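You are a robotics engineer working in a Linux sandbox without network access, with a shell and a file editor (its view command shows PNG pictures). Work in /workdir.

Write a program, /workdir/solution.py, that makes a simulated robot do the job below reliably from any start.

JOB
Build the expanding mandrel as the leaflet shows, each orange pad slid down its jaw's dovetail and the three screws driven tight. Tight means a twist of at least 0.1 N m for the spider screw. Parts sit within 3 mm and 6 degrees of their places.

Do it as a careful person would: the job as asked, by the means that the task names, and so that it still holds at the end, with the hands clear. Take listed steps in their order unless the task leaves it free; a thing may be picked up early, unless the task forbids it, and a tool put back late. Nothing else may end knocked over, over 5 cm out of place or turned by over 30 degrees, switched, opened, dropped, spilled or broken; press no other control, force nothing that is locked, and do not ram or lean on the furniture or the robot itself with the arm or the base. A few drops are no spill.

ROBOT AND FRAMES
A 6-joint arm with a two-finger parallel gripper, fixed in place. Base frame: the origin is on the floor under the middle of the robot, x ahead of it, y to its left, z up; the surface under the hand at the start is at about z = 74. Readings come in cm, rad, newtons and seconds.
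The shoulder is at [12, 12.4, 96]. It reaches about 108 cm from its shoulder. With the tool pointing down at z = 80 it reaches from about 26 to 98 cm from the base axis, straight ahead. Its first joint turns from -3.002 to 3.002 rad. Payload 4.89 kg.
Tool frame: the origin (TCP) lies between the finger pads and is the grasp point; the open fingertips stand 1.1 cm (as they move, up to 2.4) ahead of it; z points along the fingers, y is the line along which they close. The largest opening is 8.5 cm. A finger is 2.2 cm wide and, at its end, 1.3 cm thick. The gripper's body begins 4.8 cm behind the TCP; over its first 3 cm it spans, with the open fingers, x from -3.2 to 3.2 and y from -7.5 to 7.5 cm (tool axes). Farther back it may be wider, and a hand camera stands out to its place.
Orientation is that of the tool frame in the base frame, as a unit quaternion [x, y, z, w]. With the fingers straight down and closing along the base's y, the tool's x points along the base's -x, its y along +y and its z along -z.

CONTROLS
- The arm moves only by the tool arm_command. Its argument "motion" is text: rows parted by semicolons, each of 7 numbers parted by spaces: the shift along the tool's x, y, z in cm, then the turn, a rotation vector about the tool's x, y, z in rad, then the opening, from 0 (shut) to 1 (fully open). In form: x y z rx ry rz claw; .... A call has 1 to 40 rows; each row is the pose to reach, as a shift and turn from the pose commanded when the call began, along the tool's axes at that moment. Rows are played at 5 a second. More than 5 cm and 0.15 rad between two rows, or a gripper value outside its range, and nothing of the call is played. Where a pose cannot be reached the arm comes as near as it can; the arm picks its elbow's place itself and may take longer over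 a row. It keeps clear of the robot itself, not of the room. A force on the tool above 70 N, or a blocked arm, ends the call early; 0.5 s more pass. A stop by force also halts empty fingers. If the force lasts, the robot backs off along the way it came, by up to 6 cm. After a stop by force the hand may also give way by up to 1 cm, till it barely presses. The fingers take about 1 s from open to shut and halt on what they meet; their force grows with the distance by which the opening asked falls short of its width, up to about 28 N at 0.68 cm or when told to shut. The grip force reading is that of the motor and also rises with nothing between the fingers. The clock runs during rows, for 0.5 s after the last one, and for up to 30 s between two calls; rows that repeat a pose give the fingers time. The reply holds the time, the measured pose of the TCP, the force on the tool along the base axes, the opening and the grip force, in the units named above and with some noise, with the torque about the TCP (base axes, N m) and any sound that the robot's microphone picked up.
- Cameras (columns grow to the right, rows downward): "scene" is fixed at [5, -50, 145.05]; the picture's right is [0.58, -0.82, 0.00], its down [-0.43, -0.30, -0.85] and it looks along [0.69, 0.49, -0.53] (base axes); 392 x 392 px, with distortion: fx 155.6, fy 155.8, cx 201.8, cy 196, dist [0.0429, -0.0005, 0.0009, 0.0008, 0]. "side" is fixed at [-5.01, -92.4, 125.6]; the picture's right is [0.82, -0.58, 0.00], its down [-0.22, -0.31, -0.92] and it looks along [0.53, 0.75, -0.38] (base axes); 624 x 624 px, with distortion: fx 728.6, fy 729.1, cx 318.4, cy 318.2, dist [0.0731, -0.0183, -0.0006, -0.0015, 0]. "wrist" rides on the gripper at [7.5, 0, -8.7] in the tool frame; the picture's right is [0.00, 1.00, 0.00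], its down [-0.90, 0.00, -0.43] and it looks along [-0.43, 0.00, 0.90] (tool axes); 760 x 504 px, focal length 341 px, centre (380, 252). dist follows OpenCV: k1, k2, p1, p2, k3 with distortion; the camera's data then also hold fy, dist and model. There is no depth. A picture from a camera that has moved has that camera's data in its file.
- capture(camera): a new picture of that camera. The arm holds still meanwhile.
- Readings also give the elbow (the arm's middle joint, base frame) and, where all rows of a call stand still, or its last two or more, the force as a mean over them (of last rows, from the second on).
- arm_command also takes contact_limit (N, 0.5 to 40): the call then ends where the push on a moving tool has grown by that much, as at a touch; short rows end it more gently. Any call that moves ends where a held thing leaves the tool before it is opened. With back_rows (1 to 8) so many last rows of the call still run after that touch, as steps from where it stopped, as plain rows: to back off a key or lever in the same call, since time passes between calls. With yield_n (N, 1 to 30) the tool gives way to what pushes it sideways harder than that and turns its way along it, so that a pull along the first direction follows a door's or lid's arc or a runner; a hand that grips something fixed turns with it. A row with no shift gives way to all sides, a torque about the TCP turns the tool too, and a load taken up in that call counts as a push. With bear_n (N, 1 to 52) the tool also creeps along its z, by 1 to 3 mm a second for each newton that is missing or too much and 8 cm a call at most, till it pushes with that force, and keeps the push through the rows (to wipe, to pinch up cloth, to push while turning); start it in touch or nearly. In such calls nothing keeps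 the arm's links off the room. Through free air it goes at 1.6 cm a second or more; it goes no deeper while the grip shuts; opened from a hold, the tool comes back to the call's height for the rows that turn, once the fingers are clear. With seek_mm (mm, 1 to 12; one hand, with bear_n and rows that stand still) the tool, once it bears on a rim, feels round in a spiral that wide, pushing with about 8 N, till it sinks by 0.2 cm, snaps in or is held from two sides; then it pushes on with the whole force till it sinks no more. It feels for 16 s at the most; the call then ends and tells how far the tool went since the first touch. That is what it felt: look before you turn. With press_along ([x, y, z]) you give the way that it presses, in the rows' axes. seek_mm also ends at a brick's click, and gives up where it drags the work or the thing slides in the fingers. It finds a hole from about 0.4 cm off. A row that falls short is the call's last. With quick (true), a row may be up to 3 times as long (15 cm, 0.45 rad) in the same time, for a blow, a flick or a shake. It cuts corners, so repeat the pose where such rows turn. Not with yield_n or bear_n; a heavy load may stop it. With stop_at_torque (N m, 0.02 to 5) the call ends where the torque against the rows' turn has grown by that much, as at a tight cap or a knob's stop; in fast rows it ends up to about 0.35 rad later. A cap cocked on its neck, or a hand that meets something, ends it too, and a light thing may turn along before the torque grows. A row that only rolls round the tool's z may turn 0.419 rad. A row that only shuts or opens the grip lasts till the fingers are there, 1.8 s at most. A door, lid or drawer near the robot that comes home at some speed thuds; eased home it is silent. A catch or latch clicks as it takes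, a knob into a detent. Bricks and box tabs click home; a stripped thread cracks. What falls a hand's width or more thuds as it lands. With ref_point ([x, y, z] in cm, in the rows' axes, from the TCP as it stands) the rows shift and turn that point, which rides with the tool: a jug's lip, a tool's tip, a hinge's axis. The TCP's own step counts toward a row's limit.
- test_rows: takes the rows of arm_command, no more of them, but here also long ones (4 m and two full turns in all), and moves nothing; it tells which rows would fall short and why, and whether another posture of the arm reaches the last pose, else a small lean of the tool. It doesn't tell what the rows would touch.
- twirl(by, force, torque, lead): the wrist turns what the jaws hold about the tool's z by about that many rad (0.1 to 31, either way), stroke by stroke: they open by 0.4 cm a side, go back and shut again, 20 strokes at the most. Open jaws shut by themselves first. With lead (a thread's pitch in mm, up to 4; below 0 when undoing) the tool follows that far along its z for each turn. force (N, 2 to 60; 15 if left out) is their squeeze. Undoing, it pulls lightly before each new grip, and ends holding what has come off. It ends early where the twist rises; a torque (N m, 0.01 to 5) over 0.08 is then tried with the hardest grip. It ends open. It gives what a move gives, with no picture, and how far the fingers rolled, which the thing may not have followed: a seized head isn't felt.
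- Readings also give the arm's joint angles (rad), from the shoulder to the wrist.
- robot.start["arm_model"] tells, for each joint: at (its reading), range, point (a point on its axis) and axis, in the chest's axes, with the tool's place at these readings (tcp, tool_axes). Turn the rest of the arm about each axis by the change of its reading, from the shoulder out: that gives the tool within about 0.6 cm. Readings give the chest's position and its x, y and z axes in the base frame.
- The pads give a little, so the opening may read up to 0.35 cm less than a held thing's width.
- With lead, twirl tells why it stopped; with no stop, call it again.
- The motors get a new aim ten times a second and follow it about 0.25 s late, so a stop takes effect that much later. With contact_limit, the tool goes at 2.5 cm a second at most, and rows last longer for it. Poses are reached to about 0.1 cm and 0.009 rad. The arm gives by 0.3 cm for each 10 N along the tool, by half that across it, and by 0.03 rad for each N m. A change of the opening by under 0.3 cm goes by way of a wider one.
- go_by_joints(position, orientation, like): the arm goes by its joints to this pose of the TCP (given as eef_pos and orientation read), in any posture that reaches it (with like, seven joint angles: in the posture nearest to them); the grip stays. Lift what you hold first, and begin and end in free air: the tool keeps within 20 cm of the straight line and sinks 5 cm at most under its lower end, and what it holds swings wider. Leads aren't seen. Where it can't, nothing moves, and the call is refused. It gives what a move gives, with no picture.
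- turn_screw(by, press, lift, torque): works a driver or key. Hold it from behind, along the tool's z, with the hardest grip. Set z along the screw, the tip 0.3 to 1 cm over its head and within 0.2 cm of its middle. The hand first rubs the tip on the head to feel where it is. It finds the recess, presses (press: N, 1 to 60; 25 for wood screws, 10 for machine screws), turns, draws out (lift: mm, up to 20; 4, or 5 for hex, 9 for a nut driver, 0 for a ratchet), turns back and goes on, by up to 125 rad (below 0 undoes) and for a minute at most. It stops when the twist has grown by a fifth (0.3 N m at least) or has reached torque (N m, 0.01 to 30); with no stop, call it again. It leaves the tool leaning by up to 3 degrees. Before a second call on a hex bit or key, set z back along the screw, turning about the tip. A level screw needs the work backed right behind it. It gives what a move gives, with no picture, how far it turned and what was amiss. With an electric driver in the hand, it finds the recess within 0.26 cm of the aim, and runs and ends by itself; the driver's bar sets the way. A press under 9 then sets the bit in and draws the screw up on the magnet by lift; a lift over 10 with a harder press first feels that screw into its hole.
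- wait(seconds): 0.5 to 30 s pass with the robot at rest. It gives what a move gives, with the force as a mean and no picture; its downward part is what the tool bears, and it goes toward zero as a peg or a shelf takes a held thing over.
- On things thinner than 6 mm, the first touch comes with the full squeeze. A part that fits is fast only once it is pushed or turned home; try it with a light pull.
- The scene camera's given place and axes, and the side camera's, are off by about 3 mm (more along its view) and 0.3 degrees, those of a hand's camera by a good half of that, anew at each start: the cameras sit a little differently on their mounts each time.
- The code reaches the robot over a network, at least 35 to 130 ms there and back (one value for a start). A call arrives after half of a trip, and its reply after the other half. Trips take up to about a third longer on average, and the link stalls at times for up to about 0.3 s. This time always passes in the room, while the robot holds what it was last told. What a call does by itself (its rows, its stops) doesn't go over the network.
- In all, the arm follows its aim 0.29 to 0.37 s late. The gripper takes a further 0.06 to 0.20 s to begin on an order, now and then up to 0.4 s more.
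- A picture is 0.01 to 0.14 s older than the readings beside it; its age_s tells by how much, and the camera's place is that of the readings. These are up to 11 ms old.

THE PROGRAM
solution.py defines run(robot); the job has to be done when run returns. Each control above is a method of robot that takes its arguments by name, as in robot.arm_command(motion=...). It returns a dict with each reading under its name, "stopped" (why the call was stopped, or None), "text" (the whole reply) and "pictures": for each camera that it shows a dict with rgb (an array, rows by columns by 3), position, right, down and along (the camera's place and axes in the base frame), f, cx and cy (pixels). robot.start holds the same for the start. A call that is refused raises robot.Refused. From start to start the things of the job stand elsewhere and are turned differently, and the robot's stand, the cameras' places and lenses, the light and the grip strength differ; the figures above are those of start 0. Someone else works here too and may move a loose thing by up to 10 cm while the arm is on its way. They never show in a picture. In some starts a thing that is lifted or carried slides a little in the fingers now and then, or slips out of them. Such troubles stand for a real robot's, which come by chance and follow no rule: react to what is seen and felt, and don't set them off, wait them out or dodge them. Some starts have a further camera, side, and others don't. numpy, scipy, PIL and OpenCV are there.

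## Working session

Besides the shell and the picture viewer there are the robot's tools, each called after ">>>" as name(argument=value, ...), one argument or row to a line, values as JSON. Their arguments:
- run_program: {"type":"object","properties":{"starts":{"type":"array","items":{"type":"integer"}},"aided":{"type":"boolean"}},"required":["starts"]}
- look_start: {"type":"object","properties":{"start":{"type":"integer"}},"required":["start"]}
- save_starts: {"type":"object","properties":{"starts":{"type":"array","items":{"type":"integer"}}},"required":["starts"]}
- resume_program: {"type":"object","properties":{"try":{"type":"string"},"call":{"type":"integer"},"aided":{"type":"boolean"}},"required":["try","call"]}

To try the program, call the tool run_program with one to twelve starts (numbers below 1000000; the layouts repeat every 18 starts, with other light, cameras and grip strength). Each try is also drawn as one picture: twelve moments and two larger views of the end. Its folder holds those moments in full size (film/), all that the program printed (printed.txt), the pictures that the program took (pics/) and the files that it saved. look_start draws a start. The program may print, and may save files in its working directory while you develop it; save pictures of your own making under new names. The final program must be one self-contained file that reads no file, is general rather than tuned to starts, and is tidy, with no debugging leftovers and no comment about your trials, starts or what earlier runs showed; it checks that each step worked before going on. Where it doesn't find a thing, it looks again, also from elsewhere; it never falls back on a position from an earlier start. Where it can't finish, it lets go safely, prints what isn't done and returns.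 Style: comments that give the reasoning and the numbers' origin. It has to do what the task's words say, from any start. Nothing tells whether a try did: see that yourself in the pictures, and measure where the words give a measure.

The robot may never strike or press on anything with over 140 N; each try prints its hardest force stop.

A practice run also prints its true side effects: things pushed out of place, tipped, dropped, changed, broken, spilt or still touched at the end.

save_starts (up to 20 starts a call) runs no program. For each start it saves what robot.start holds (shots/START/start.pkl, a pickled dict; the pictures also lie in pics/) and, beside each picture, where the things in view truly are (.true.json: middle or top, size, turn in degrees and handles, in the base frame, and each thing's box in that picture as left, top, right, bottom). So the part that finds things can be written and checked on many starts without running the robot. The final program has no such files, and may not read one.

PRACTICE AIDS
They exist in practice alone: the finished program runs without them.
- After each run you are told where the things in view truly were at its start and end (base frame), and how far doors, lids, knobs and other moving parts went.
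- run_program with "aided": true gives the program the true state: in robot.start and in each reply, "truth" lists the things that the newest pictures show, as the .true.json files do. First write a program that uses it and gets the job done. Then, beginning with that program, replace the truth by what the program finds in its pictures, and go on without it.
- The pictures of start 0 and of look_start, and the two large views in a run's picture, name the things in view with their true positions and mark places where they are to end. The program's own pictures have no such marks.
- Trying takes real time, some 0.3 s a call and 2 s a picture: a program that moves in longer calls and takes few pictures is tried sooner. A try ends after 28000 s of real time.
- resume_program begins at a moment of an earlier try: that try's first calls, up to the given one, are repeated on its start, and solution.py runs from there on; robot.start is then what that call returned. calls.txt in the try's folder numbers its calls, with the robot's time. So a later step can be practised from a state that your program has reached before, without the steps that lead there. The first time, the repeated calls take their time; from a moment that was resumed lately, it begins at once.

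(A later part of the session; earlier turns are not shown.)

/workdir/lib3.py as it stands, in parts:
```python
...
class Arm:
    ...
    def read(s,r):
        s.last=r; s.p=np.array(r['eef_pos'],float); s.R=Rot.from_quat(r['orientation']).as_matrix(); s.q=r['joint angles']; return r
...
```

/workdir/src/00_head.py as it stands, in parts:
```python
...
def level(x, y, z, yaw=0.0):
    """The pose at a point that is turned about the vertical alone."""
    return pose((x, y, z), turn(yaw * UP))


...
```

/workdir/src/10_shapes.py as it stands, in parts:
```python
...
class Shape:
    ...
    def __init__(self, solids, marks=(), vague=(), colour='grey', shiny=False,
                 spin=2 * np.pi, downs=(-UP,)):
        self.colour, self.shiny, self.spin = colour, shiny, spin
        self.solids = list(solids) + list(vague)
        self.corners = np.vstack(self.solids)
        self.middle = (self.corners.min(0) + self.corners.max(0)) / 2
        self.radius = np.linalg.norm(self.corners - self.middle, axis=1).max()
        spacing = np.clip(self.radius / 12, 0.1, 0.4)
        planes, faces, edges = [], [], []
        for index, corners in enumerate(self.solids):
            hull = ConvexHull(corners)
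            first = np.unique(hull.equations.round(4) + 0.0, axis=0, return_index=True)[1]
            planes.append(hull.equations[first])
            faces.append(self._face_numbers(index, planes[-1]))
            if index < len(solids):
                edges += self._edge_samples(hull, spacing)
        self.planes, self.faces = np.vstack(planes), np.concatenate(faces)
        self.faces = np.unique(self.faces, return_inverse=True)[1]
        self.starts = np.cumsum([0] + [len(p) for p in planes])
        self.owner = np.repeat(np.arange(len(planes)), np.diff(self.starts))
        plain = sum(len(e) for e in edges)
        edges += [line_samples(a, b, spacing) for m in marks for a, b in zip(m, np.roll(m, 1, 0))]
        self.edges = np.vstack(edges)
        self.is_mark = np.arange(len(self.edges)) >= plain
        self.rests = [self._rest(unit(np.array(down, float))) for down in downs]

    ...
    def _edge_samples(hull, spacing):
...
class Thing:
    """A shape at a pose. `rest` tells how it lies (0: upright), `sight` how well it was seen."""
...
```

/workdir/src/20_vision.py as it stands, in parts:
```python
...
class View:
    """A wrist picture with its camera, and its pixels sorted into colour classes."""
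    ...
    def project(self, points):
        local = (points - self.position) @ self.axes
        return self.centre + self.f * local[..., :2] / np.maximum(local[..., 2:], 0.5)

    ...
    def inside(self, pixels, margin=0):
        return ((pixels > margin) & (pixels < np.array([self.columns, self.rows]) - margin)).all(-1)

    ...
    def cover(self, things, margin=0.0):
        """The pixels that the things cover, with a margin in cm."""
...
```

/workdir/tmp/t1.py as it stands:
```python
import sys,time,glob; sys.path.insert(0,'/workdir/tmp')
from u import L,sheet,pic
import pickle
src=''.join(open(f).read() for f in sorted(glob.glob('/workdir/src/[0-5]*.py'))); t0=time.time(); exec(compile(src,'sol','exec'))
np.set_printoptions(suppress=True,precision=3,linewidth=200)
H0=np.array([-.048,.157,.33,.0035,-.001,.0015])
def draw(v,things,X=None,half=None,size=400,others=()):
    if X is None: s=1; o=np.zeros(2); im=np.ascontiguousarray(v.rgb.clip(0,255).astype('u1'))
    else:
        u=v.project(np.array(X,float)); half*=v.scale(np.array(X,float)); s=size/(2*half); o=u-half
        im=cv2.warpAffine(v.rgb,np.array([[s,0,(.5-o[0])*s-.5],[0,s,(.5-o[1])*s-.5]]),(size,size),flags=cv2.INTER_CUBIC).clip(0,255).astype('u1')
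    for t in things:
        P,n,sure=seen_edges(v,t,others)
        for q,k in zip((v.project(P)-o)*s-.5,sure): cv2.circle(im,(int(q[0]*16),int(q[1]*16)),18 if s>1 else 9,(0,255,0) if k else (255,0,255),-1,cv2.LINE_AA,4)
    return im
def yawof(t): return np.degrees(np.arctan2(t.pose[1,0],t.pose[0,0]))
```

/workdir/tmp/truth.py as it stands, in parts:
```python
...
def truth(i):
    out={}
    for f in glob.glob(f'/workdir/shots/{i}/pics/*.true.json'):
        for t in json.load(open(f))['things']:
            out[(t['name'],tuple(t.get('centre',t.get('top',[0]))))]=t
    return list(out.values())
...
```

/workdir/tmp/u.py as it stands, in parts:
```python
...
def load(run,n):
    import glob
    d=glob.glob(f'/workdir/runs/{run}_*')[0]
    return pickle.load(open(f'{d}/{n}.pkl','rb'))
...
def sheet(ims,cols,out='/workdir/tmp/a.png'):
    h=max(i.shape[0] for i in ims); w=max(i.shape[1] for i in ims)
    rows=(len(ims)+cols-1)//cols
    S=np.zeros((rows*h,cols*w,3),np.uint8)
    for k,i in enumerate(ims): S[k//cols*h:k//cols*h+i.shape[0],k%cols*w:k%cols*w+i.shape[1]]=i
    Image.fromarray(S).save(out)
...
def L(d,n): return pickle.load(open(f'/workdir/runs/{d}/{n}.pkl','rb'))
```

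```bash
cd /workdir; cat lib3.py; cat body.py; cat tmp/truth.py
```

```text
import numpy as np, cv2, pickle
from scipy.spatial.transform import Rotation as Rot
np.set_printoptions(suppress=True,precision=3,linewidth=200)
def rz(a): return Rot.from_rotvec([0,0,a]).as_matrix()
def wrap(a): return (a+np.pi)%(2*np.pi)-np.pi
def orient(yaw,pitch=0.0):
    return rz(yaw)@np.diag([1.,-1,-1])@Rot.from_rotvec([0,-pitch,0]).as_matrix()
def heading(R): return np.arctan2(R[0,1],-R[1,1])
def j1(p): return np.arctan2(p[1],p[0]-6)-np.arcsin(min(1,13.33/np.hypot(p[0]-6,p[1])))
def j6(p,R): return wrap(j1(p)+np.pi-heading(R))
def tipd(g): return float(np.interp(g,[0,1.1,2.4,3.4,4.2,6,7.3,8.5],[2.38,2.43,2.40,2.31,2.22,1.87,1.53,1.10]))
class Arm:
    def __init__(s,robot):
        s.r=robot; s.read(robot.start); s.g=8.5; s.sync()
    def sync(s): s.cp,s.cR=s.p.copy(),s.R.copy()
    def read(s,r):
        s.last=r; s.p=np.array(r['eef_pos'],float); s.R=Rot.from_quat(r['orientation']).as_matrix(); s.q=r['joint angles']; return r
    def play(s,poses,**kw):
        rows=['%.4f %.4f %.4f %.6f %.6f %.6f %.4f'%(*(s.cR.T@(p-s.cp)),*Rot.from_matrix(s.cR.T@R).as_rotvec(),g/8.5) for p,R,g in poses]
        p0=s.cp; r=s.read(s.r.arm_command(motion='; '.join(rows),**kw)); s.cp,s.cR,s.g=poses[-1]
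        if r['stopped'] and "row's line" in r['stopped']:
            u=(s.cp-p0)/np.linalg.norm(s.cp-p0); s.cp=p0+u*(u@(s.p-p0))
        elif r['stopped'] or 'out of reach' in r['text']: print('STOP',r['stopped'],[l for l in r['text'].split('\n') if 'reach' in l]); s.sync()
        return r
    def move(s,p=None,R=None,g=None,step=4.5,hold=1,**kw):
        p=s.cp if p is None else np.array(p,float); R=s.cR if R is None else R; g=s.g if g is None else g
        for _ in range(4):
            a0,a1=heading(s.cR),heading(R); turn=wrap(a1-a0)
            want=(j1(p)-s.q[0])-(j6(p,R)-s.q[6]); turn+=2*np.pi*np.round((want-turn)/(2*np.pi))
            T0=rz(-a0)@s.cR; rv=Rot.from_matrix(T0.T@rz(-a1)@R).as_rotvec()
            n=int(max(1,np.ceil(np.linalg.norm(p-s.cp)/step),np.ceil((abs(turn)+np.linalg.norm(rv))/0.14)))
            poses=[(s.cp+(p-s.cp)*k/n,rz(a0+turn*k/n)@T0@Rot.from_rotvec(rv*k/n).as_matrix(),g) for k in range(1,n+1)]
            if n>38 or abs(turn)>2.9:
                r=s.play(poses[:min(38,n//2)],**kw)
                if r['stopped']: return r
                continue
            return s.play(poses+poses[-1:]*hold,**kw)
    def home(s,p,R,tol=.05):
        p=np.array(p,float); up=np.array([0,0,1.]); s.move(p+1.2*up,R); E=[]
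        for k,dz in enumerate([.7,.4,.2,0,.15,0,.15,0]):
            if k>1:
                s.cp=s.cp+.7*(s.p-s.cp); s.cR=Rot.from_rotvec(.5*Rot.from_matrix(s.R@s.cR.T).as_rotvec()).as_matrix()@s.cR
            s.move(p+dz*up,R,step=.15,contact_limit=3); e=np.linalg.norm((s.p-p)[:2]); E.append(round(float(e),2))
            if s.last['stopped'] or dz==0 and e<tol: break
        return E
    def grip(s,g): return s.play([(s.cp,s.cR,g)]*3)
    def lower(s,z,lim=3,step=.1): return s.move([*s.cp[:2],z],step=step,contact_limit=lim)
    def up(s,z): return s.move([*s.cp[:2],max(z,s.cp[2])])
    def snap(s,name,cam='wrist'):
        r=s.r.capture(camera=cam)
        r['last']={k:v for k,v in s.last.items() if k not in('pictures','truth')}
        pickle.dump(r,open(f'{name}.pkl','wb'))
        return r
def show(a,tag):
    r=a.last; print(tag,np.round(a.p,2),'F',np.round(r.get('mean force',r['contact_force']),1),'gap',r['finger_gap'],str(r['stopped'])[:18] if r['stopped'] else '')
def best_yaw(p,yaw,n=2):
    return min([yaw+2*np.pi*k/n for k in range(n)],key=lambda y:abs(j6(p,orient(y))))
B=np.array([48.79,-15.451])
def pol(r,h): return B+r*np.array([np.cos(h),np.sin(h)])
def near(r,name,c):
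    T=[t for t in r['truth'] if name in t['name']]
    return min(T,key=lambda t:np.linalg.norm(np.array(t['centre'][:2])-c)) if T else None
def rep(t):
    d=np.array(t['centre'][:2])-B; return '%s r%.2f a%.1f yaw%d tilt%d'%(t['centre'],np.hypot(*d),np.degrees(np.arctan2(d[1],d[0])),t['yaw'],t['tilt'])
def pick(a,name,c,tip,w,yaw=None,off=0,pitch=0,turn=0):
    c=np.array(c[:2],float)
    for _ in range(3):
        a.up(94); y=np.pi if yaw is None else yaw
        a.move([*c,94],orient(y,pitch),w+1.2); a.move([*c,86]); t=near(a.snap('look'),name,c)
        if t is None: break
        c2=np.array(t['centre'][:2])
        if np.linalg.norm(c2-c)<.3: break
        print('moved',t); c=c2
    ty=np.radians(t['yaw']) if t else 0; c=c+off*np.array([np.cos(ty),np.sin(ty)])
    R=orient(y,pitch); p=np.array([*c,tip])-R[:,2]*tipd(w)
    a.move(p+[0,0,3],R,contact_limit=4); a.home(p,R,.1); a.grip(0); z=a.p[2]; gap=a.last['finger_gap']; held=a.R.T@(np.array([*(c-off*np.array([np.cos(ty),np.sin(ty)])),74])-a.p)
    a.up(94); return z,ty,gap,held
def insert(a,xy,R,z_in,z_seat,tag):
    a.move([*xy,94],R); E=a.home([*xy,z_in+.25],R); a.lower(z_seat-.4); o=['%.2f'%(a.p[2]-z_seat)]
    for d in [(0,0),(0,.1),(0,-.1),(.12,0),(-.12,0),(0,.2),(0,-.2),(.24,0),(-.24,0)]:
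        if a.p[2]<z_seat+.25: break
        e=a.R.T@np.array([*(a.p[:2]-xy),0]); o.append('(e %.2f %.2f)'%tuple(e[:2]))
        z=a.p[2]; a.up(z+.3); a.cp=a.cp+.5*(a.p-a.cp); a.move([*(xy+R[:2,:2]@d),z+.25]); a.lower(z_seat-.4); o.append('%.2f'%(a.p[2]-z_seat))
    print(tag,E,*o)
def txt(r): return [l for l in r['text'].split('\n') if not any(l.startswith(k) for k in ('orient','joint','elbow','chest','gripper_f','finger'))]
def run(robot):
    a=Arm(robot); R=orient(0.0); L=19.3; a.g=0
    for k in range(3):
        p=pol(7,np.pi+k*2*np.pi/3)+[[0,0],[.12,.1],[0,0]][k]; top=[84.1,84.0,83.5][k]
        if k: a.up(106); a.move([*p,106],R); a.home([*p,top+L+.5],R)
        a.lower(top+L-1,3); show(a,'touch')
        for i in range(4):
            rows=['0 0 0 0 0 %.4f 0'%(.001*(j+1)) for j in range(36)]; kw={}
            if k==1: rows+=['0 0 -.5 0 0 .036 0']*2; kw=dict(back_rows=2)
            try: r=a.read(robot.arm_command(motion='; '.join(rows),bear_n=14,stop_at_torque=.15,**kw))
            except robot.Refused as e:
                print(e); r=a.read(robot.arm_command(motion='; '.join(rows[:36]),bear_n=14,stop_at_torque=.15))
            print(*txt(r))
            if r['stopped']: break
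        a.sync(); a.up(106); show(a,'up'); print([t for t in a.snap('x')['truth'] if 'screw' in t['name']])
import json,glob,numpy as np
def truth(i):
    out={}
    for f in glob.glob(f'/workdir/shots/{i}/pics/*.true.json'):
        for t in json.load(open(f))['things']:
            out[(t['name'],tuple(t.get('centre',t.get('top',[0]))))]=t
    return list(out.values())
if __name__=='__main__':
    names={}
    for i in range(18):
        T=truth(i)
        import collections
        print(i,dict(collections.Counter(t['name'].split()[-1] for t in T)))
        for t in T:
            names.setdefault(t['name'],[]).append((i,t))
    for n,v in names.items():
        print(n,len(v),set(tuple(t['size']) for i,t in v if 'size' in t),set(t.get('tilt') for i,t in v),set(tuple(t.get('foot_top_z',[])) for i,t in v), set(k for i,t in v for k in t))
```

View /workdir/start0/pics/000_side.png

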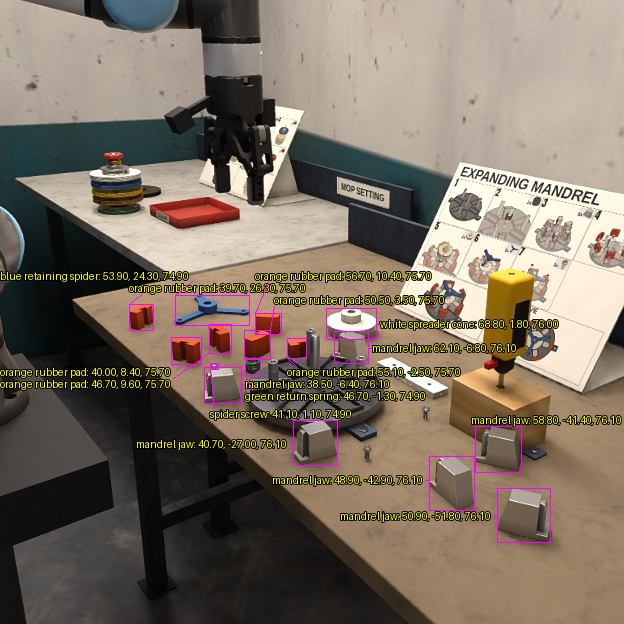

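```bash
cd /workdir/tmp; cat > v1.py <<'E'
from u import *
ims=[L('005_start14',n)['pictures']['wrist']['rgb'] for n in ('high','s0','s1','s2')]
sheet(ims,2)
for n in ('start','high','s0','s1','s2','s3','s4','s5'):
    r=L('005_start14',n); print(n,r.get('eef_pos'),list(r['pictures']), r['pictures']['wrist']['position'],r['pictures']['wrist']['along'])
print(L('005_start14','start').keys())
E
python3 v1.py
```

```text
start [56.11, 25.19, 113.2] ['scene', 'wrist', 'side'] [ 48.57  25.12 121.94] [ 4.295e-01 -9.000e-04 -9.031e-01]
high None ['wrist'] [ 13.15  52.32 127.94] [ 0.0684  0.2826 -0.9568]
s0 None ['wrist'] [ 42.9   66.23 112.72] [-0.0524  0.3131 -0.9483]
s1 None ['wrist'] [ 27.4   68.43 112.51] [-0.0435  0.3128 -0.9488]
s2 None ['wrist'] [  9.51  65.87 112.45] [-0.0511  0.3194 -0.9462]
s3 None ['wrist'] [ -8.31  65.41 112.42] [-0.0451  0.3192 -0.9467]
s4 None ['wrist'] [  2.18  76.59 112.73] [-0.0499  0.3152 -0.9477]
s5 None ['wrist'] [ 27.76  73.36 112.37] [-0.0456  0.3146 -0.9481]
dict_keys(['stopped', 'text', 't', 'eef_pos', 'orientation', 'contact_force', 'ft_torque', 'finger_gap', 'gripper_force', 'joint angles', 'elbow', 'chest position', 'chest axes', 'truth', 'pictures', 'arm_model'])
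```

View /workdir/tmp/a.png

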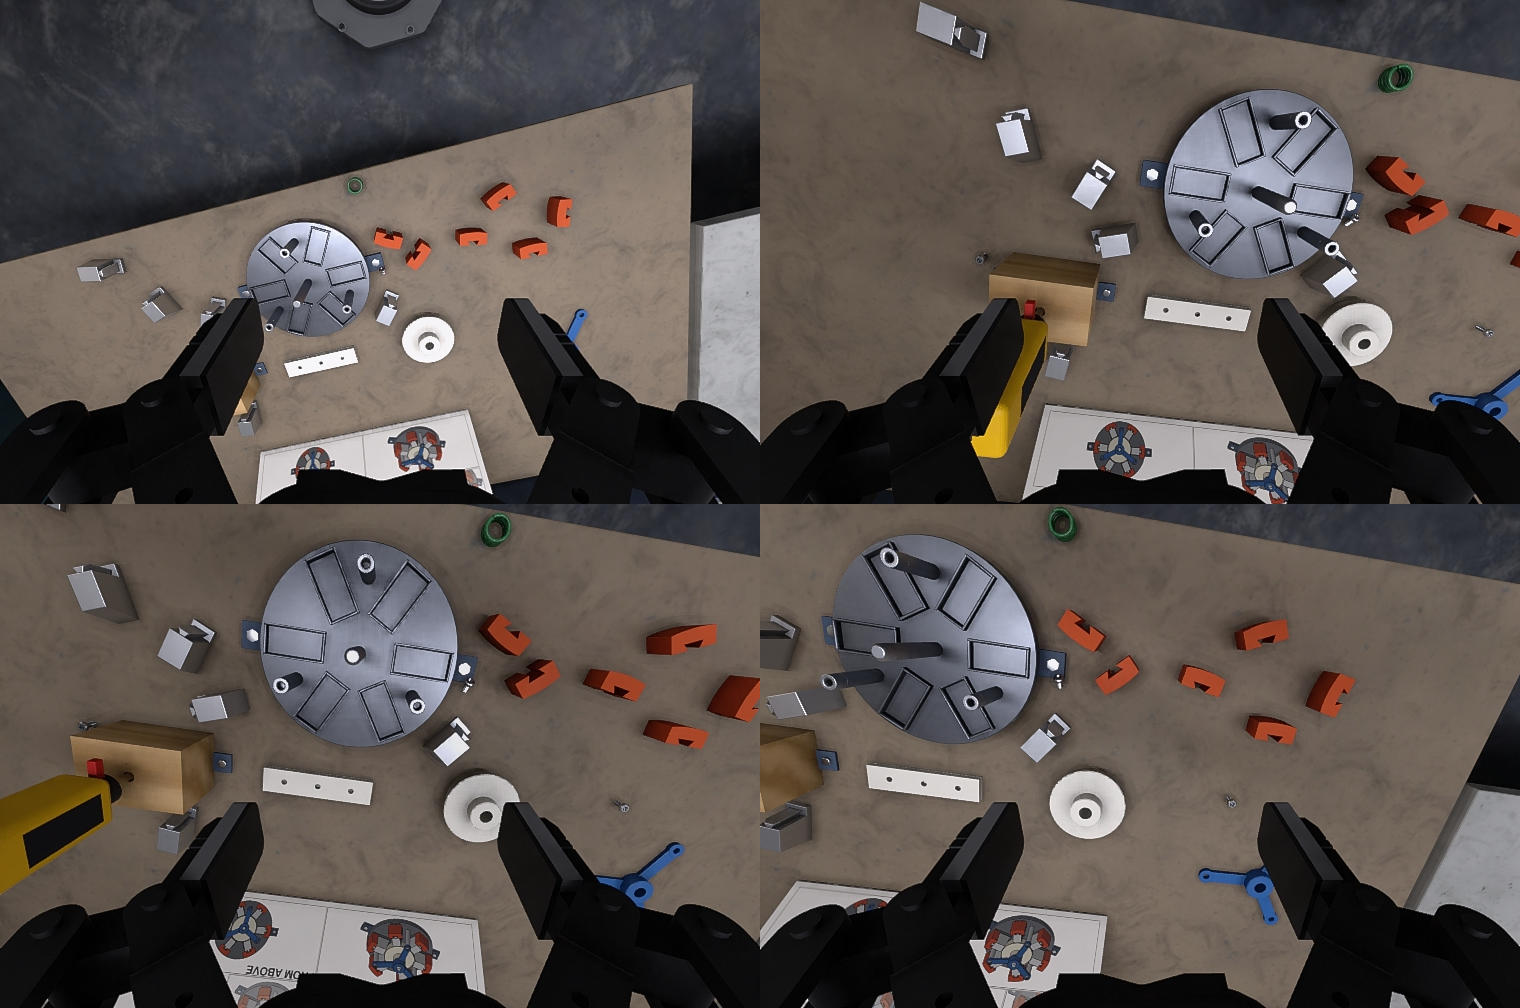

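```bash
cd /workdir/tmp; cat > v2.py <<'E'
from truth import *
import pickle
for i in range(18):
    s=pickle.load(open(f'/workdir/shots/{i}/start.pkl','rb'))
    T=truth(i); C=np.array([t['centre'] for t in T if 'centre' in t])
    w=s['pictures']['wrist']
    print(i,np.round(s['eef_pos'],0),'q0 %.2f'%s['joint angles'][0],'n',len(T),'mean',C.mean(0).round(0)[:2],'az',np.degrees(np.arctan2(C[:,1],C[:,0]-6)).round(0).min(),np.degrees(np.arctan2(C[:,1],C[:,0]-6)).round(0).max(),'r',np.hypot(C[:,0]-6,C[:,1]).round(0).min(),np.hypot(C[:,0]-6,C[:,1]).round(0).max(),'side' in s['pictures'],np.round(s['pictures']['scene']['position']),np.round(s['pictures']['scene']['along'],2),w['f'])
E
python3 v2.py
```

```text
0 [ 44.  -4. 104.] q0 -0.45 n 16 mean [50. -6.] az -49.0 38.0 r 33.0 69.0 True [  5. -50. 145.] [ 0.69  0.49 -0.53] 340.7
1 [ 46. -29. 109.] q0 -0.90 n 16 mean [60. 26.] az -6.0 65.0 r 44.0 87.0 True [ 40.  50. 145.] [ 0.19 -0.42 -0.89] 340.7
2 [ 53.  -8. 106.] q0 -0.45 n 16 mean [65. 41.] az 9.0 63.0 r 56.0 98.0 True [ 40.  65. 145.] [ 0.13 -0.51 -0.85] 340.7
3 [ 54.   1. 110.] q0 -0.26 n 16 mean [58. 33.] az 2.0 65.0 r 51.0 83.0 True [ 40.  65. 129.] [ 0.12 -0.43 -0.89] 340.7
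4 [ 44.  39. 104.] q0 0.56 n 16 mean [60. 22.] az -9.0 59.0 r 42.0 83.0 True [  5. -65. 145.] [ 0.41  0.8  -0.43] 340.7
5 [ 32.  39. 106.] q0 0.69 n 16 mean [60. 35.] az -2.0 73.0 r 54.0 90.0 True [  5. -50. 145.] [ 0.54  0.75 -0.38] 340.7
6 [ 50.   2. 113.] q0 -0.25 n 16 mean [72. 26.] az -5.0 49.0 r 55.0 90.0 True [  5.  65. 129.] [ 0.68 -0.53 -0.5 ] 340.7
7 [ 53.  19. 108.] q0 0.11 n 16 mean [68. 24.] az -4.0 57.0 r 52.0 95.0 True [ 22.  65. 145.] [ 0.61 -0.25 -0.75] 340.7
8 [ 41.  43. 112.] q0 0.65 n 16 mean [59. 31.] az 0.0 65.0 r 47.0 88.0 True [ 22. -50. 129.] [ 0.33  0.79 -0.52] 340.7
9 [ 54.  16. 107.] q0 0.04 n 16 mean [63. 27.] az -1.0 65.0 r 49.0 94.0 True [ 40. -65. 129.] [ 0.31  0.78 -0.55] 340.7
10 [ 48.  -5. 105.] q0 -0.45 n 16 mean [ 49. -29.] az -66.0 8.0 r 31.0 81.0 True [ 40. -65. 145.] [-0.1   0.48 -0.87] 340.7
11 [ 27.  48. 111.] q0 0.90 n 16 mean [63. 37.] az 6.0 64.0 r 54.0 88.0 True [ 22. -50. 145.] [ 0.22  0.79 -0.57] 340.7
12 [ 38.  49. 111.] q0 0.76 n 16 mean [57. 18.] az -12.0 67.0 r 38.0 86.0 True [  5.  50. 145.] [ 0.5  -0.16 -0.85] 340.7
13 [  4.  47. 113.] q0 1.33 n 16 mean [16. 68.] az 52.0 111.0 r 55.0 99.0 True [  5.  65. 145.] [ 0.12 -0.23 -0.96] 340.7
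14 [ 56.  25. 113.] q0 0.23 n 16 mean [19. 74.] az 47.0 104.0 r 58.0 103.0 True [  5.  50. 129.] [ 0.09  0.69 -0.72] 340.7
15 [ 37.  51. 106.] q0 0.79 n 16 mean [70. 31.] az 5.0 61.0 r 57.0 103.0 True [ 22. -50. 145.] [ 0.48  0.73 -0.48] 340.7
16 [ 42.  37. 105.] q0 0.54 n 16 mean [66. 18.] az -11.0 53.0 r 45.0 96.0 True [ 22. -50. 145.] [ 0.47  0.77 -0.42] 340.7
17 [ 40.  40. 107.] q0 0.60 n 16 mean [67. 17.] az -12.0 53.0 r 47.0 87.0 True [ 40. -50. 145.] [ 0.3   0.63 -0.71] 340.7
```

```bash
cd /workdir/tmp; cat > v3.py <<'E'
from truth import *
import pickle
np.set_printoptions(suppress=True,precision=3,linewidth=200)
s=pickle.load(open('/workdir/shots/0/start.pkl','rb')); print(s['arm_model'])
for i in range(18):
    s=pickle.load(open(f'/workdir/shots/{i}/start.pkl','rb'))
    T=truth(i); J=s['arm_model']['joints']
    print(i,s['chest position'],s['chest axes'][0],J[0]['point'],J[1]['point'][2],set(t['centre'][2] for t in T if 'pad' in t['name']))
E
python3 v3.py; grep -rh "test_rows" -A3 /workdir/runs/*/calls.txt | head -8 | cut -c1-300; grep -rh -i "fall\|reach" /workdir/runs/*/printed.txt | sort | uniq | head -8 | cut -c1-400
```

```text
{'at': [-0.45117, -0.29217, 0.0, 2.09265, 1.80188, 1.57167, -0.45204], 'range': [[-2.96706, 2.96706], [-1.65806, 1.95477], [0.0, 0.0], [0.03491, 2.86234], [-1.15192, 4.76475], [-2.96706, 2.96706], [-3.05433, 3.05433]], 'point': [[6.0, 0.0, 0.0], [12.02, 12.42, 0.0], [12.02, 12.42, 0.0], [-4.71, 5.97, 40.7], [29.64, -10.67, 31.77], [35.17, 0.76, 31.77], [44.18, -3.62, 21.79]], 'axis': [[0.0, 0.0, 1.0], [0.4359, 0.9, 0.0], [0.0, 0.0, 0.0], [0.4359, 0.9, 0.0], [-0.4359, -0.9, 0.0], [-0.9, 0.4359, -0.0014], [0.0009, -0.0014, -1.0]], 'slides': [False, False, False, False, False, False, False], 'tcp': [44.2, -3.64, 7.58], 'tool_axes':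 [[-1.0, -0.001, -0.0009], [-0.001, 1.0, -0.0014], [0.0009, -0.0014, -1.0]]}
3 1.7 s test_rows
4 1.8 s test_rows
5 1.9 s test_rows
6 2.0 s test_rows
7 3.8 s arm_command
8 3.9 s capture
9 7.3 s arm_command
STOP None ['out of reach, approached as far as the arm can: row 2 (row 2: joint 6 at its end (1 is at the shoulder); short by 0.3 cm and 0.017 rad)']
STOP None ['out of reach, approached as far as the arm can: row 4 (row 4: joint 3 at its end (1 is at the shoulder); short by 1.6 cm and 0.0 rad)']
would fall short: row 1 (row 1: joint 6 at its end (1 is at the shoulder); short by 1.0 cm and 0.14 rad; another posture of the arm reaches the last pose)
would fall short: row 1 (row 1: joint 6 at its end (1 is at the shoulder); short by 1.1 cm and 0.157 rad; another posture of the arm reaches the last pose)
would fall short: row 1 (row 1: joint 6 at its end (1 is at the shoulder); short by 1.6 cm and 0.175 rad; another posture of the arm reaches the last pose)
would fall short: row 1 (row 1: joint 6 at its end (1 is at the shoulder); short by 1.9 cm and 0.227 rad; another posture of the arm reaches the last pose)Traceback (most recent call last):
  File "/workdir/tmp/v3.py", line 7, in <module>
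    T=truth(i); J=s['arm_model']['joints']
                  ~~~~~~~~~~~~~~^^^^^^^^^^
KeyError: 'joints'
```

```bash
cd /workdir/tmp; cat > v3.py <<'E'
from truth import *
import pickle
np.set_printoptions(suppress=True,precision=3,linewidth=200)
for i in range(18):
    s=pickle.load(open(f'/workdir/shots/{i}/start.pkl','rb'))
    T=truth(i); J=s['arm_model']
    print(i,s['chest position'],s['chest axes'][0],J['point'][0],J['point'][1][2],set(t['centre'][2] for t in T if 'pad' in t['name']),end=' | ')
E
python3 v3.py; echo; grep -rh -i "fall short\|test" /workdir/runs/*/printed.txt | sort | uniq | cut -c1-200 | awk 'NR%6==1' | head -12; grep -l "would fall" /workdir/runs/*/printed.txt; grep -B3 -A3 "would fall" /workdir/runs/003*/printed.txt | head -30 | cut -c1-250
```

```text
0 [-0.01, 0.0, 96.01] [1.0, -0.0002, 0.0] [6.0, 0.0, 0.0] 0.0 {75.7} | 1 [0.0, -0.01, 95.99] [1.0, 0.0004, 0.0] [6.0, 0.0, 0.0] 0.0 {75.7} | 2 [0.0, 0.0, 96.01] [1.0, 0.0004, 0.0] [6.0, 0.0, 0.0] 0.0 {75.7} | 3 [0.01, -0.01, 96.01] [1.0, 0.0004, 0.0] [6.0, 0.0, 0.0] 0.0 {75.7} | 4 [-0.0, -0.01, 95.99] [1.0, 0.0, 0.0] [6.0, 0.0, 0.0] 0.0 {75.7} | 5 [0.01, 0.02, 95.99] [1.0, 0.0004, 0.0] [6.0, 0.0, 0.0] 0.0 {75.7} | 6 [-0.0, 0.0, 96.0] [1.0, 0.0004, 0.0] [6.0, 0.0, 0.0] 0.0 {75.7} | 7 [0.01, 0.0, 96.0] [1.0, 0.0, 0.0] [6.0, 0.0, 0.0] 0.0 {75.7} | 8 [-0.02, -0.01, 96.0] [1.0, 0.0004, 0.0] [6.0, 0.0, 0.0] 0.0 {75.7} | 9 [0.01, 0.01, 96.01] [1.0, 0.0004, 0.0] [6.0, 0.0, 0.0] 0.0 {75.7} | 10 [0.01, -0.01, 95.99] [1.0, -0.0002, 0.0] [6.0, 0.0, 0.0] 0.0 {75.7} | 11 [-0.0, -0.01, 95.99] [1.0, 0.0, 0.0] [6.0, 0.0, 0.0] 0.0 {75.7} | 12 [0.0, 0.01, 95.98] [1.0, 0.0, 0.0] [6.0, 0.0, 0.0] 0.0 {75.7} | 13 [0.01, -0.01, 96.0] [1.0, 0.0, 0.0] [6.0, 0.0, 0.0] 0.0 {75.7} | 14 [0.0, 0.0, 96.0] [1.0, 0.0, 0.0] [6.0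, 0.0, 0.0] 0.0 {75.7} | 15 [-0.01, 0.01, 95.98] [1.0, 0.0, 0.0] [6.0, 0.0, 0.0] 0.0 {75.7} | 16 [-0.02, 0.0, 95.99] [1.0, 0.0, 0.0] [6.0, 0.0, 0.0] 0.0 {75.7} | 17 [0.0, 0.0, 96.0] [1.0, 0.0, 0.0] [6.0, 0.0, 0.0] 0.0 {75.7} | 
would fall short: row 1 (row 1: joint 6 at its end (1 is at the shoulder); short by 1.0 cm and 0.14 rad; another posture of the arm reaches the last pose)
/workdir/runs/002_start0/printed.txt
```

```bash
cd /workdir; cut -c1-220 runs/002_start0/printed.txt | head -24; ls runs/002_start0 runs/012_start0 runs/016_start54 | tr '\n' ' ' | cut -c1-2500; python3 - <<'E'
import pickle
r=pickle.load(open('/workdir/runs/016_start54/held.pkl','rb')); print(r.keys()); print(r['last']); print({k:v for k,v in r['pictures']['wrist'].items() if k!='rgb'})
E
```

```text
t: 1.4
eef_pos: [44.02, -10.01, 104.02]
orientation: [-0.001, 1.0, 0.0, 0.001]
contact_force: [0.4, 0.1, 0.3]
ft_torque: [-0.04, -0.04, -0.03]
finger_gap: 8.54
gripper_force: 0.0
joint angles: [-0.606, -0.269, 0.0, 2.065, 1.798, 1.571, -0.606]
elbow: [-2.76, 7.06, 137.01]
joints allow a turn about the tool's z of: [3.665, -2.443]
chest position: [-0.01, 0.0, 96.01]
chest axes: [[1.0, -0.0001, 0.0], [0.0001, 1.0, 0.0], [0.0, 0.0, 1.0]]
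dict_keys(['stopped', 'text', 't', 'eef_pos', 'orientation', 'contact_force', 'ft_torque', 'finger_gap', 'gripper_force', 'joint angles', 'elbow', "joints allow a turn about the tool's z of", 'chest position', 'chest axe
taken
[ 65.90834426 -15.0544459   95.73645143] [ 0.73708325 -0.04892241  0.67254905  0.04463908]
would fall short: row 1 (row 1: joint 6 at its end (1 is at the shoulder); short by 1.1 cm and 0.157 rad; another posture of the arm reaches the last pose)
[74.87743583 -8.68499442 95.66832626] [ 0.74089148 -0.03215201  0.67022392  0.02908529]
would fall short: row 1 (row 1: joint 6 at its end (1 is at the shoulder); short by 1.0 cm and 0.14 rad; another posture of the arm reaches the last pose)
[ 74.87743583 -22.68499442  95.66832626] [ 0.74089148 -0.03215201  0.67022392  0.02908529]
would fall short: row 1 (row 1: joint 6 at its end (1 is at the shoulder); short by 1.6 cm and 0.175 rad; another posture of the arm reaches the last pose)
[ 70.20653334 -10.62065333  88.3546004 ] [ 0.79945759 -0.03987344  0.59865361  0.02985822]
would fall short: row 1 (row 1: joint 6 at its end (1 is at the shoulder); short by 1.9 cm and 0.227 rad; another posture of the arm reaches the last pose)
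t: 3.8
eef_pos: [50.05, -15.02, 91.89]
runs/002_start0: calls.txt film film.png pics printed.txt solution.py v0.pkl v1.pkl v2.pkl v3.pkl v4.pkl v5.pkl  runs/012_start0: calls.txt cone7_0.pkl cone7_1.pkl cone7_2.pkl cone7_3.pkl film film.png jaw1_0.pkl jaw1_1.pkl jaw1_2.pkl jaw1_3.pkl jaw2_0.pkl jaw2_1.pkl jaw2_2.pkl jaw2_3.pkl jaw3_0.pkl jaw3_1.pkl jaw3_2.pkl jaw3_3.pkl look.pkl pad4_0.pkl pad4_1.pkl pad4_2.pkl pad4_3.pkl pad5_0.pkl pad5_1.pkl pad5_2.pkl pad5_3.pkl pad6_0.pkl pad6_1.pkl pad6_2.pkl pad6_3.pkl pics printed.txt screw8_0.pkl screw8_1.pkl screw8_2.pkl screw8_3.pkl solution.py spring0_0.pkl spring0_1.pkl spring0_2.pkl spring0_3.pkl  runs/016_start54: after.pkl aim0.pkl aim1.pkl aim2.pkl aims0.pkl aims1.pkl aims2.pkl before.pkl calls.txt driven0.pkl driven1.pkl driven2.pkl end.pkl film film.png gripped.pkl held.pkl pics printed.txt solution.py 
dict_keys(['stopped', 'text', 'taken', 'truth', 'pictures', 'last'])
{'stopped': None, 'text': "t: 372.1\neef_pos: [63.83, -36.41, 103.09]\norientation: [1.0, 0.0, 0.0, 0.001]\ncontact_force: [0.1, -0.8, -3.1]\nft_torque: [0.0, 0.01, 0.02]\nfinger_gap: 4.18\ngripper_force: 25.8\njoint angles: [-0.759, 0.449, 0.0, 1.302, 1.752, 1.573, 2.382]\nelbow: [19.89, -12.23, 134.3]\njoints allow a turn about the tool's z of: [0.524, -5.411]\nchest position: [0.01, -0.02, 96.01]\nchest axes: [[1.0, 0.0, -0.0001], [0.0, 1.0, 0.0], [0.0001, 0.0, 1.0]]", 't': 372.1, 'eef_pos': [63.83, -36.41, 103.09], 'orientation': [1.0, 0.0, 0.0, 0.001], 'contact_force': [0.1, -0.8, -3.1], 'ft_torque': [0.0, 0.01, 0.02], 'finger_gap': 4.18, 'gripper_force': 25.8, 'joint angles': [-0.759, 0.449, 0.0, 1.302, 1.752, 1.573, 2.382], 'elbow': [19.89, -12.23, 134.3], "joints allow a turn about the tool's z of": [0.524, -5.411], 'chest position': [0.01, -0.02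, 96.01], 'chest axes': [[1.0, 0.0, -0.0001], [0.0, 1.0, 0.0], [0.0001, 0.0, 1.0]]}
{'position': array([ 71.39, -36.43, 111.83]), 'right': array([ 7.0e-04, -1.0e+00,  2.6e-03]), 'down': array([-9.031e-01,  5.000e-04,  4.293e-01]), 'along': array([-0.4293, -0.0027, -0.9031]), 'f': 340.7, 'cx': 380.0, 'cy': 252.0, 'age_s': 0.017}
```

```bash
cd /workdir; python3 - <<'E'
import re
s=open('src/10_shapes.py').read()
s=s.replace("""        planes, faces, edges = [], [], []
        for index, corners in enumerate(self.solids):
            hull = ConvexHull(corners)
""","""        planes, faces, edges, skeleton = [], [], [], [self.corners]
        for index, corners in enumerate(self.solids):
            hull = ConvexHull(corners)
            skeleton += [samples[:, :3] for samples in self._edge_samples(hull, 0.7)]
""")
s=s.replace("""        self.planes, self.faces = np.vstack(planes), np.concatenate(faces)
        self.faces = np.unique(self.faces, return_inverse=True)[1]
        self.starts = np.cumsum([0] + [len(p) for p in planes])
        self.owner = np.repeat(np.arange(len(planes)), np.diff(self.starts))
""","""        self.planes, self.skeleton = np.vstack(planes), np.vstack(skeleton)
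        self.faces = np.unique(np.concatenate(faces), return_inverse=True)[1]
        self.starts = np.cumsum([0] + [len(p) for p in planes])
""")
open('src/10_shapes.py','w').write(s)
E
cat > tmp/t3.py <<'E'
exec(open('t1.py').read())
import matplotlib
E
cat > tmp/t3.py <<'E'
exec(open('t1.py').read())
D={}
def kindof(n): return [k for k in ('screw','jaw','pad','spider','cone','spring') if k in n][0]
for N in (1,2,4,6,7,9,10,12,13,14,15,17):
    for n in ('s0','s2','s3','s5'):
        r=L(f'005_start{N}',n); v=View(r['pictures']['wrist'],np.zeros(6))
        logs=np.log(cv2.GaussianBlur(v.rgb,(0,0),.6)+4); g=logs[...,1]-(logs[...,0]+logs[...,2])/2; g-=np.median(g[v.classes['table']])
        F=np.dstack([v.warm,g,v.light])
        for t in r['truth']:
            k=kindof(t['name'])
            if k not in('pad','jaw','cone','spider','spring'): continue
            th=Thing(k,level(*t['centre'][:2],74,np.radians(t['yaw'])))
            if not v.inside(v.project(th.middle),25): continue
            if k=='spider':
                u=v.project(th.middle).astype(int); m=np.zeros(v.warm.shape,bool); m[max(0,u[1]-70):u[1]+70,max(0,u[0]-70):u[0]+70]=1
                m=cv2.erode(np.uint8(m&(v.warm<-.55)&(v.light>-1.2)),np.ones((3,3)))>0
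            else: m=cv2.erode(v.cover([th]).astype('u1'),np.ones((9,9)))>0
            m[278:]=0; D.setdefault(k,[]).append(F[m])
            if k in('jaw','pad'):
                m=v.cover([th],2)&~v.cover([th],.8); m[278:]=0; m&=abs(v.warm)<.25; D.setdefault('near',[]).append(F[m])
for k,a in D.items():
    a=np.vstack(a); print(k,len(a))
    for j,nm in enumerate(('warm','green','light')): print('  ',nm,np.percentile(a[:,j],[1,5,15,50,85,95,99]).round(2))
E
cd tmp; python3 t3.py
```

```text
jaw 141925
   warm [-0.44 -0.36 -0.33 -0.28 -0.06 -0.02  0.04]
   green [-0.05 -0.04 -0.03 -0.03 -0.01  0.    0.01]
   light [-0.64 -0.4  -0.26  0.4   0.88  0.98  1.05]
near 766497
   warm [-0.08 -0.02 -0.01  0.    0.02  0.03  0.06]
   green [-0.02 -0.01 -0.01 -0.    0.01  0.01  0.02]
   light [-0.46 -0.17 -0.06  0.02  0.07  0.1   0.15]
pad 108745
   warm [0.76 0.95 1.03 1.16 1.54 1.73 2.  ]
   green [-0.54 -0.35 -0.26 -0.17 -0.14 -0.12 -0.06]
   light [-2.38 -1.77 -1.38 -0.29 -0.21 -0.16 -0.11]
spring 5810
   warm [-0.54 -0.45 -0.39 -0.27  0.02  0.05  0.09]
   green [-0.01  0.01  0.03  0.24  0.48  0.61  0.78]
   light [-1.54 -1.28 -0.99 -0.52 -0.13  0.09  0.24]
cone 66469
   warm [-0.43 -0.41 -0.23 -0.21 -0.19 -0.12  0.03]
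   green [-0.04 -0.03 -0.02 -0.01 -0.    0.01  0.02]
   light [-0.55 -0.04  0.44  0.71  0.8   0.95  1.18]
spider 10246
   warm [-1.4  -1.01 -0.92 -0.81 -0.71 -0.68 -0.65]
   green [-0.07 -0.07 -0.06 -0.06 -0.04 -0.03  0.02]
   light [-1.   -0.39 -0.02  0.14  0.22  0.26  0.29]
```

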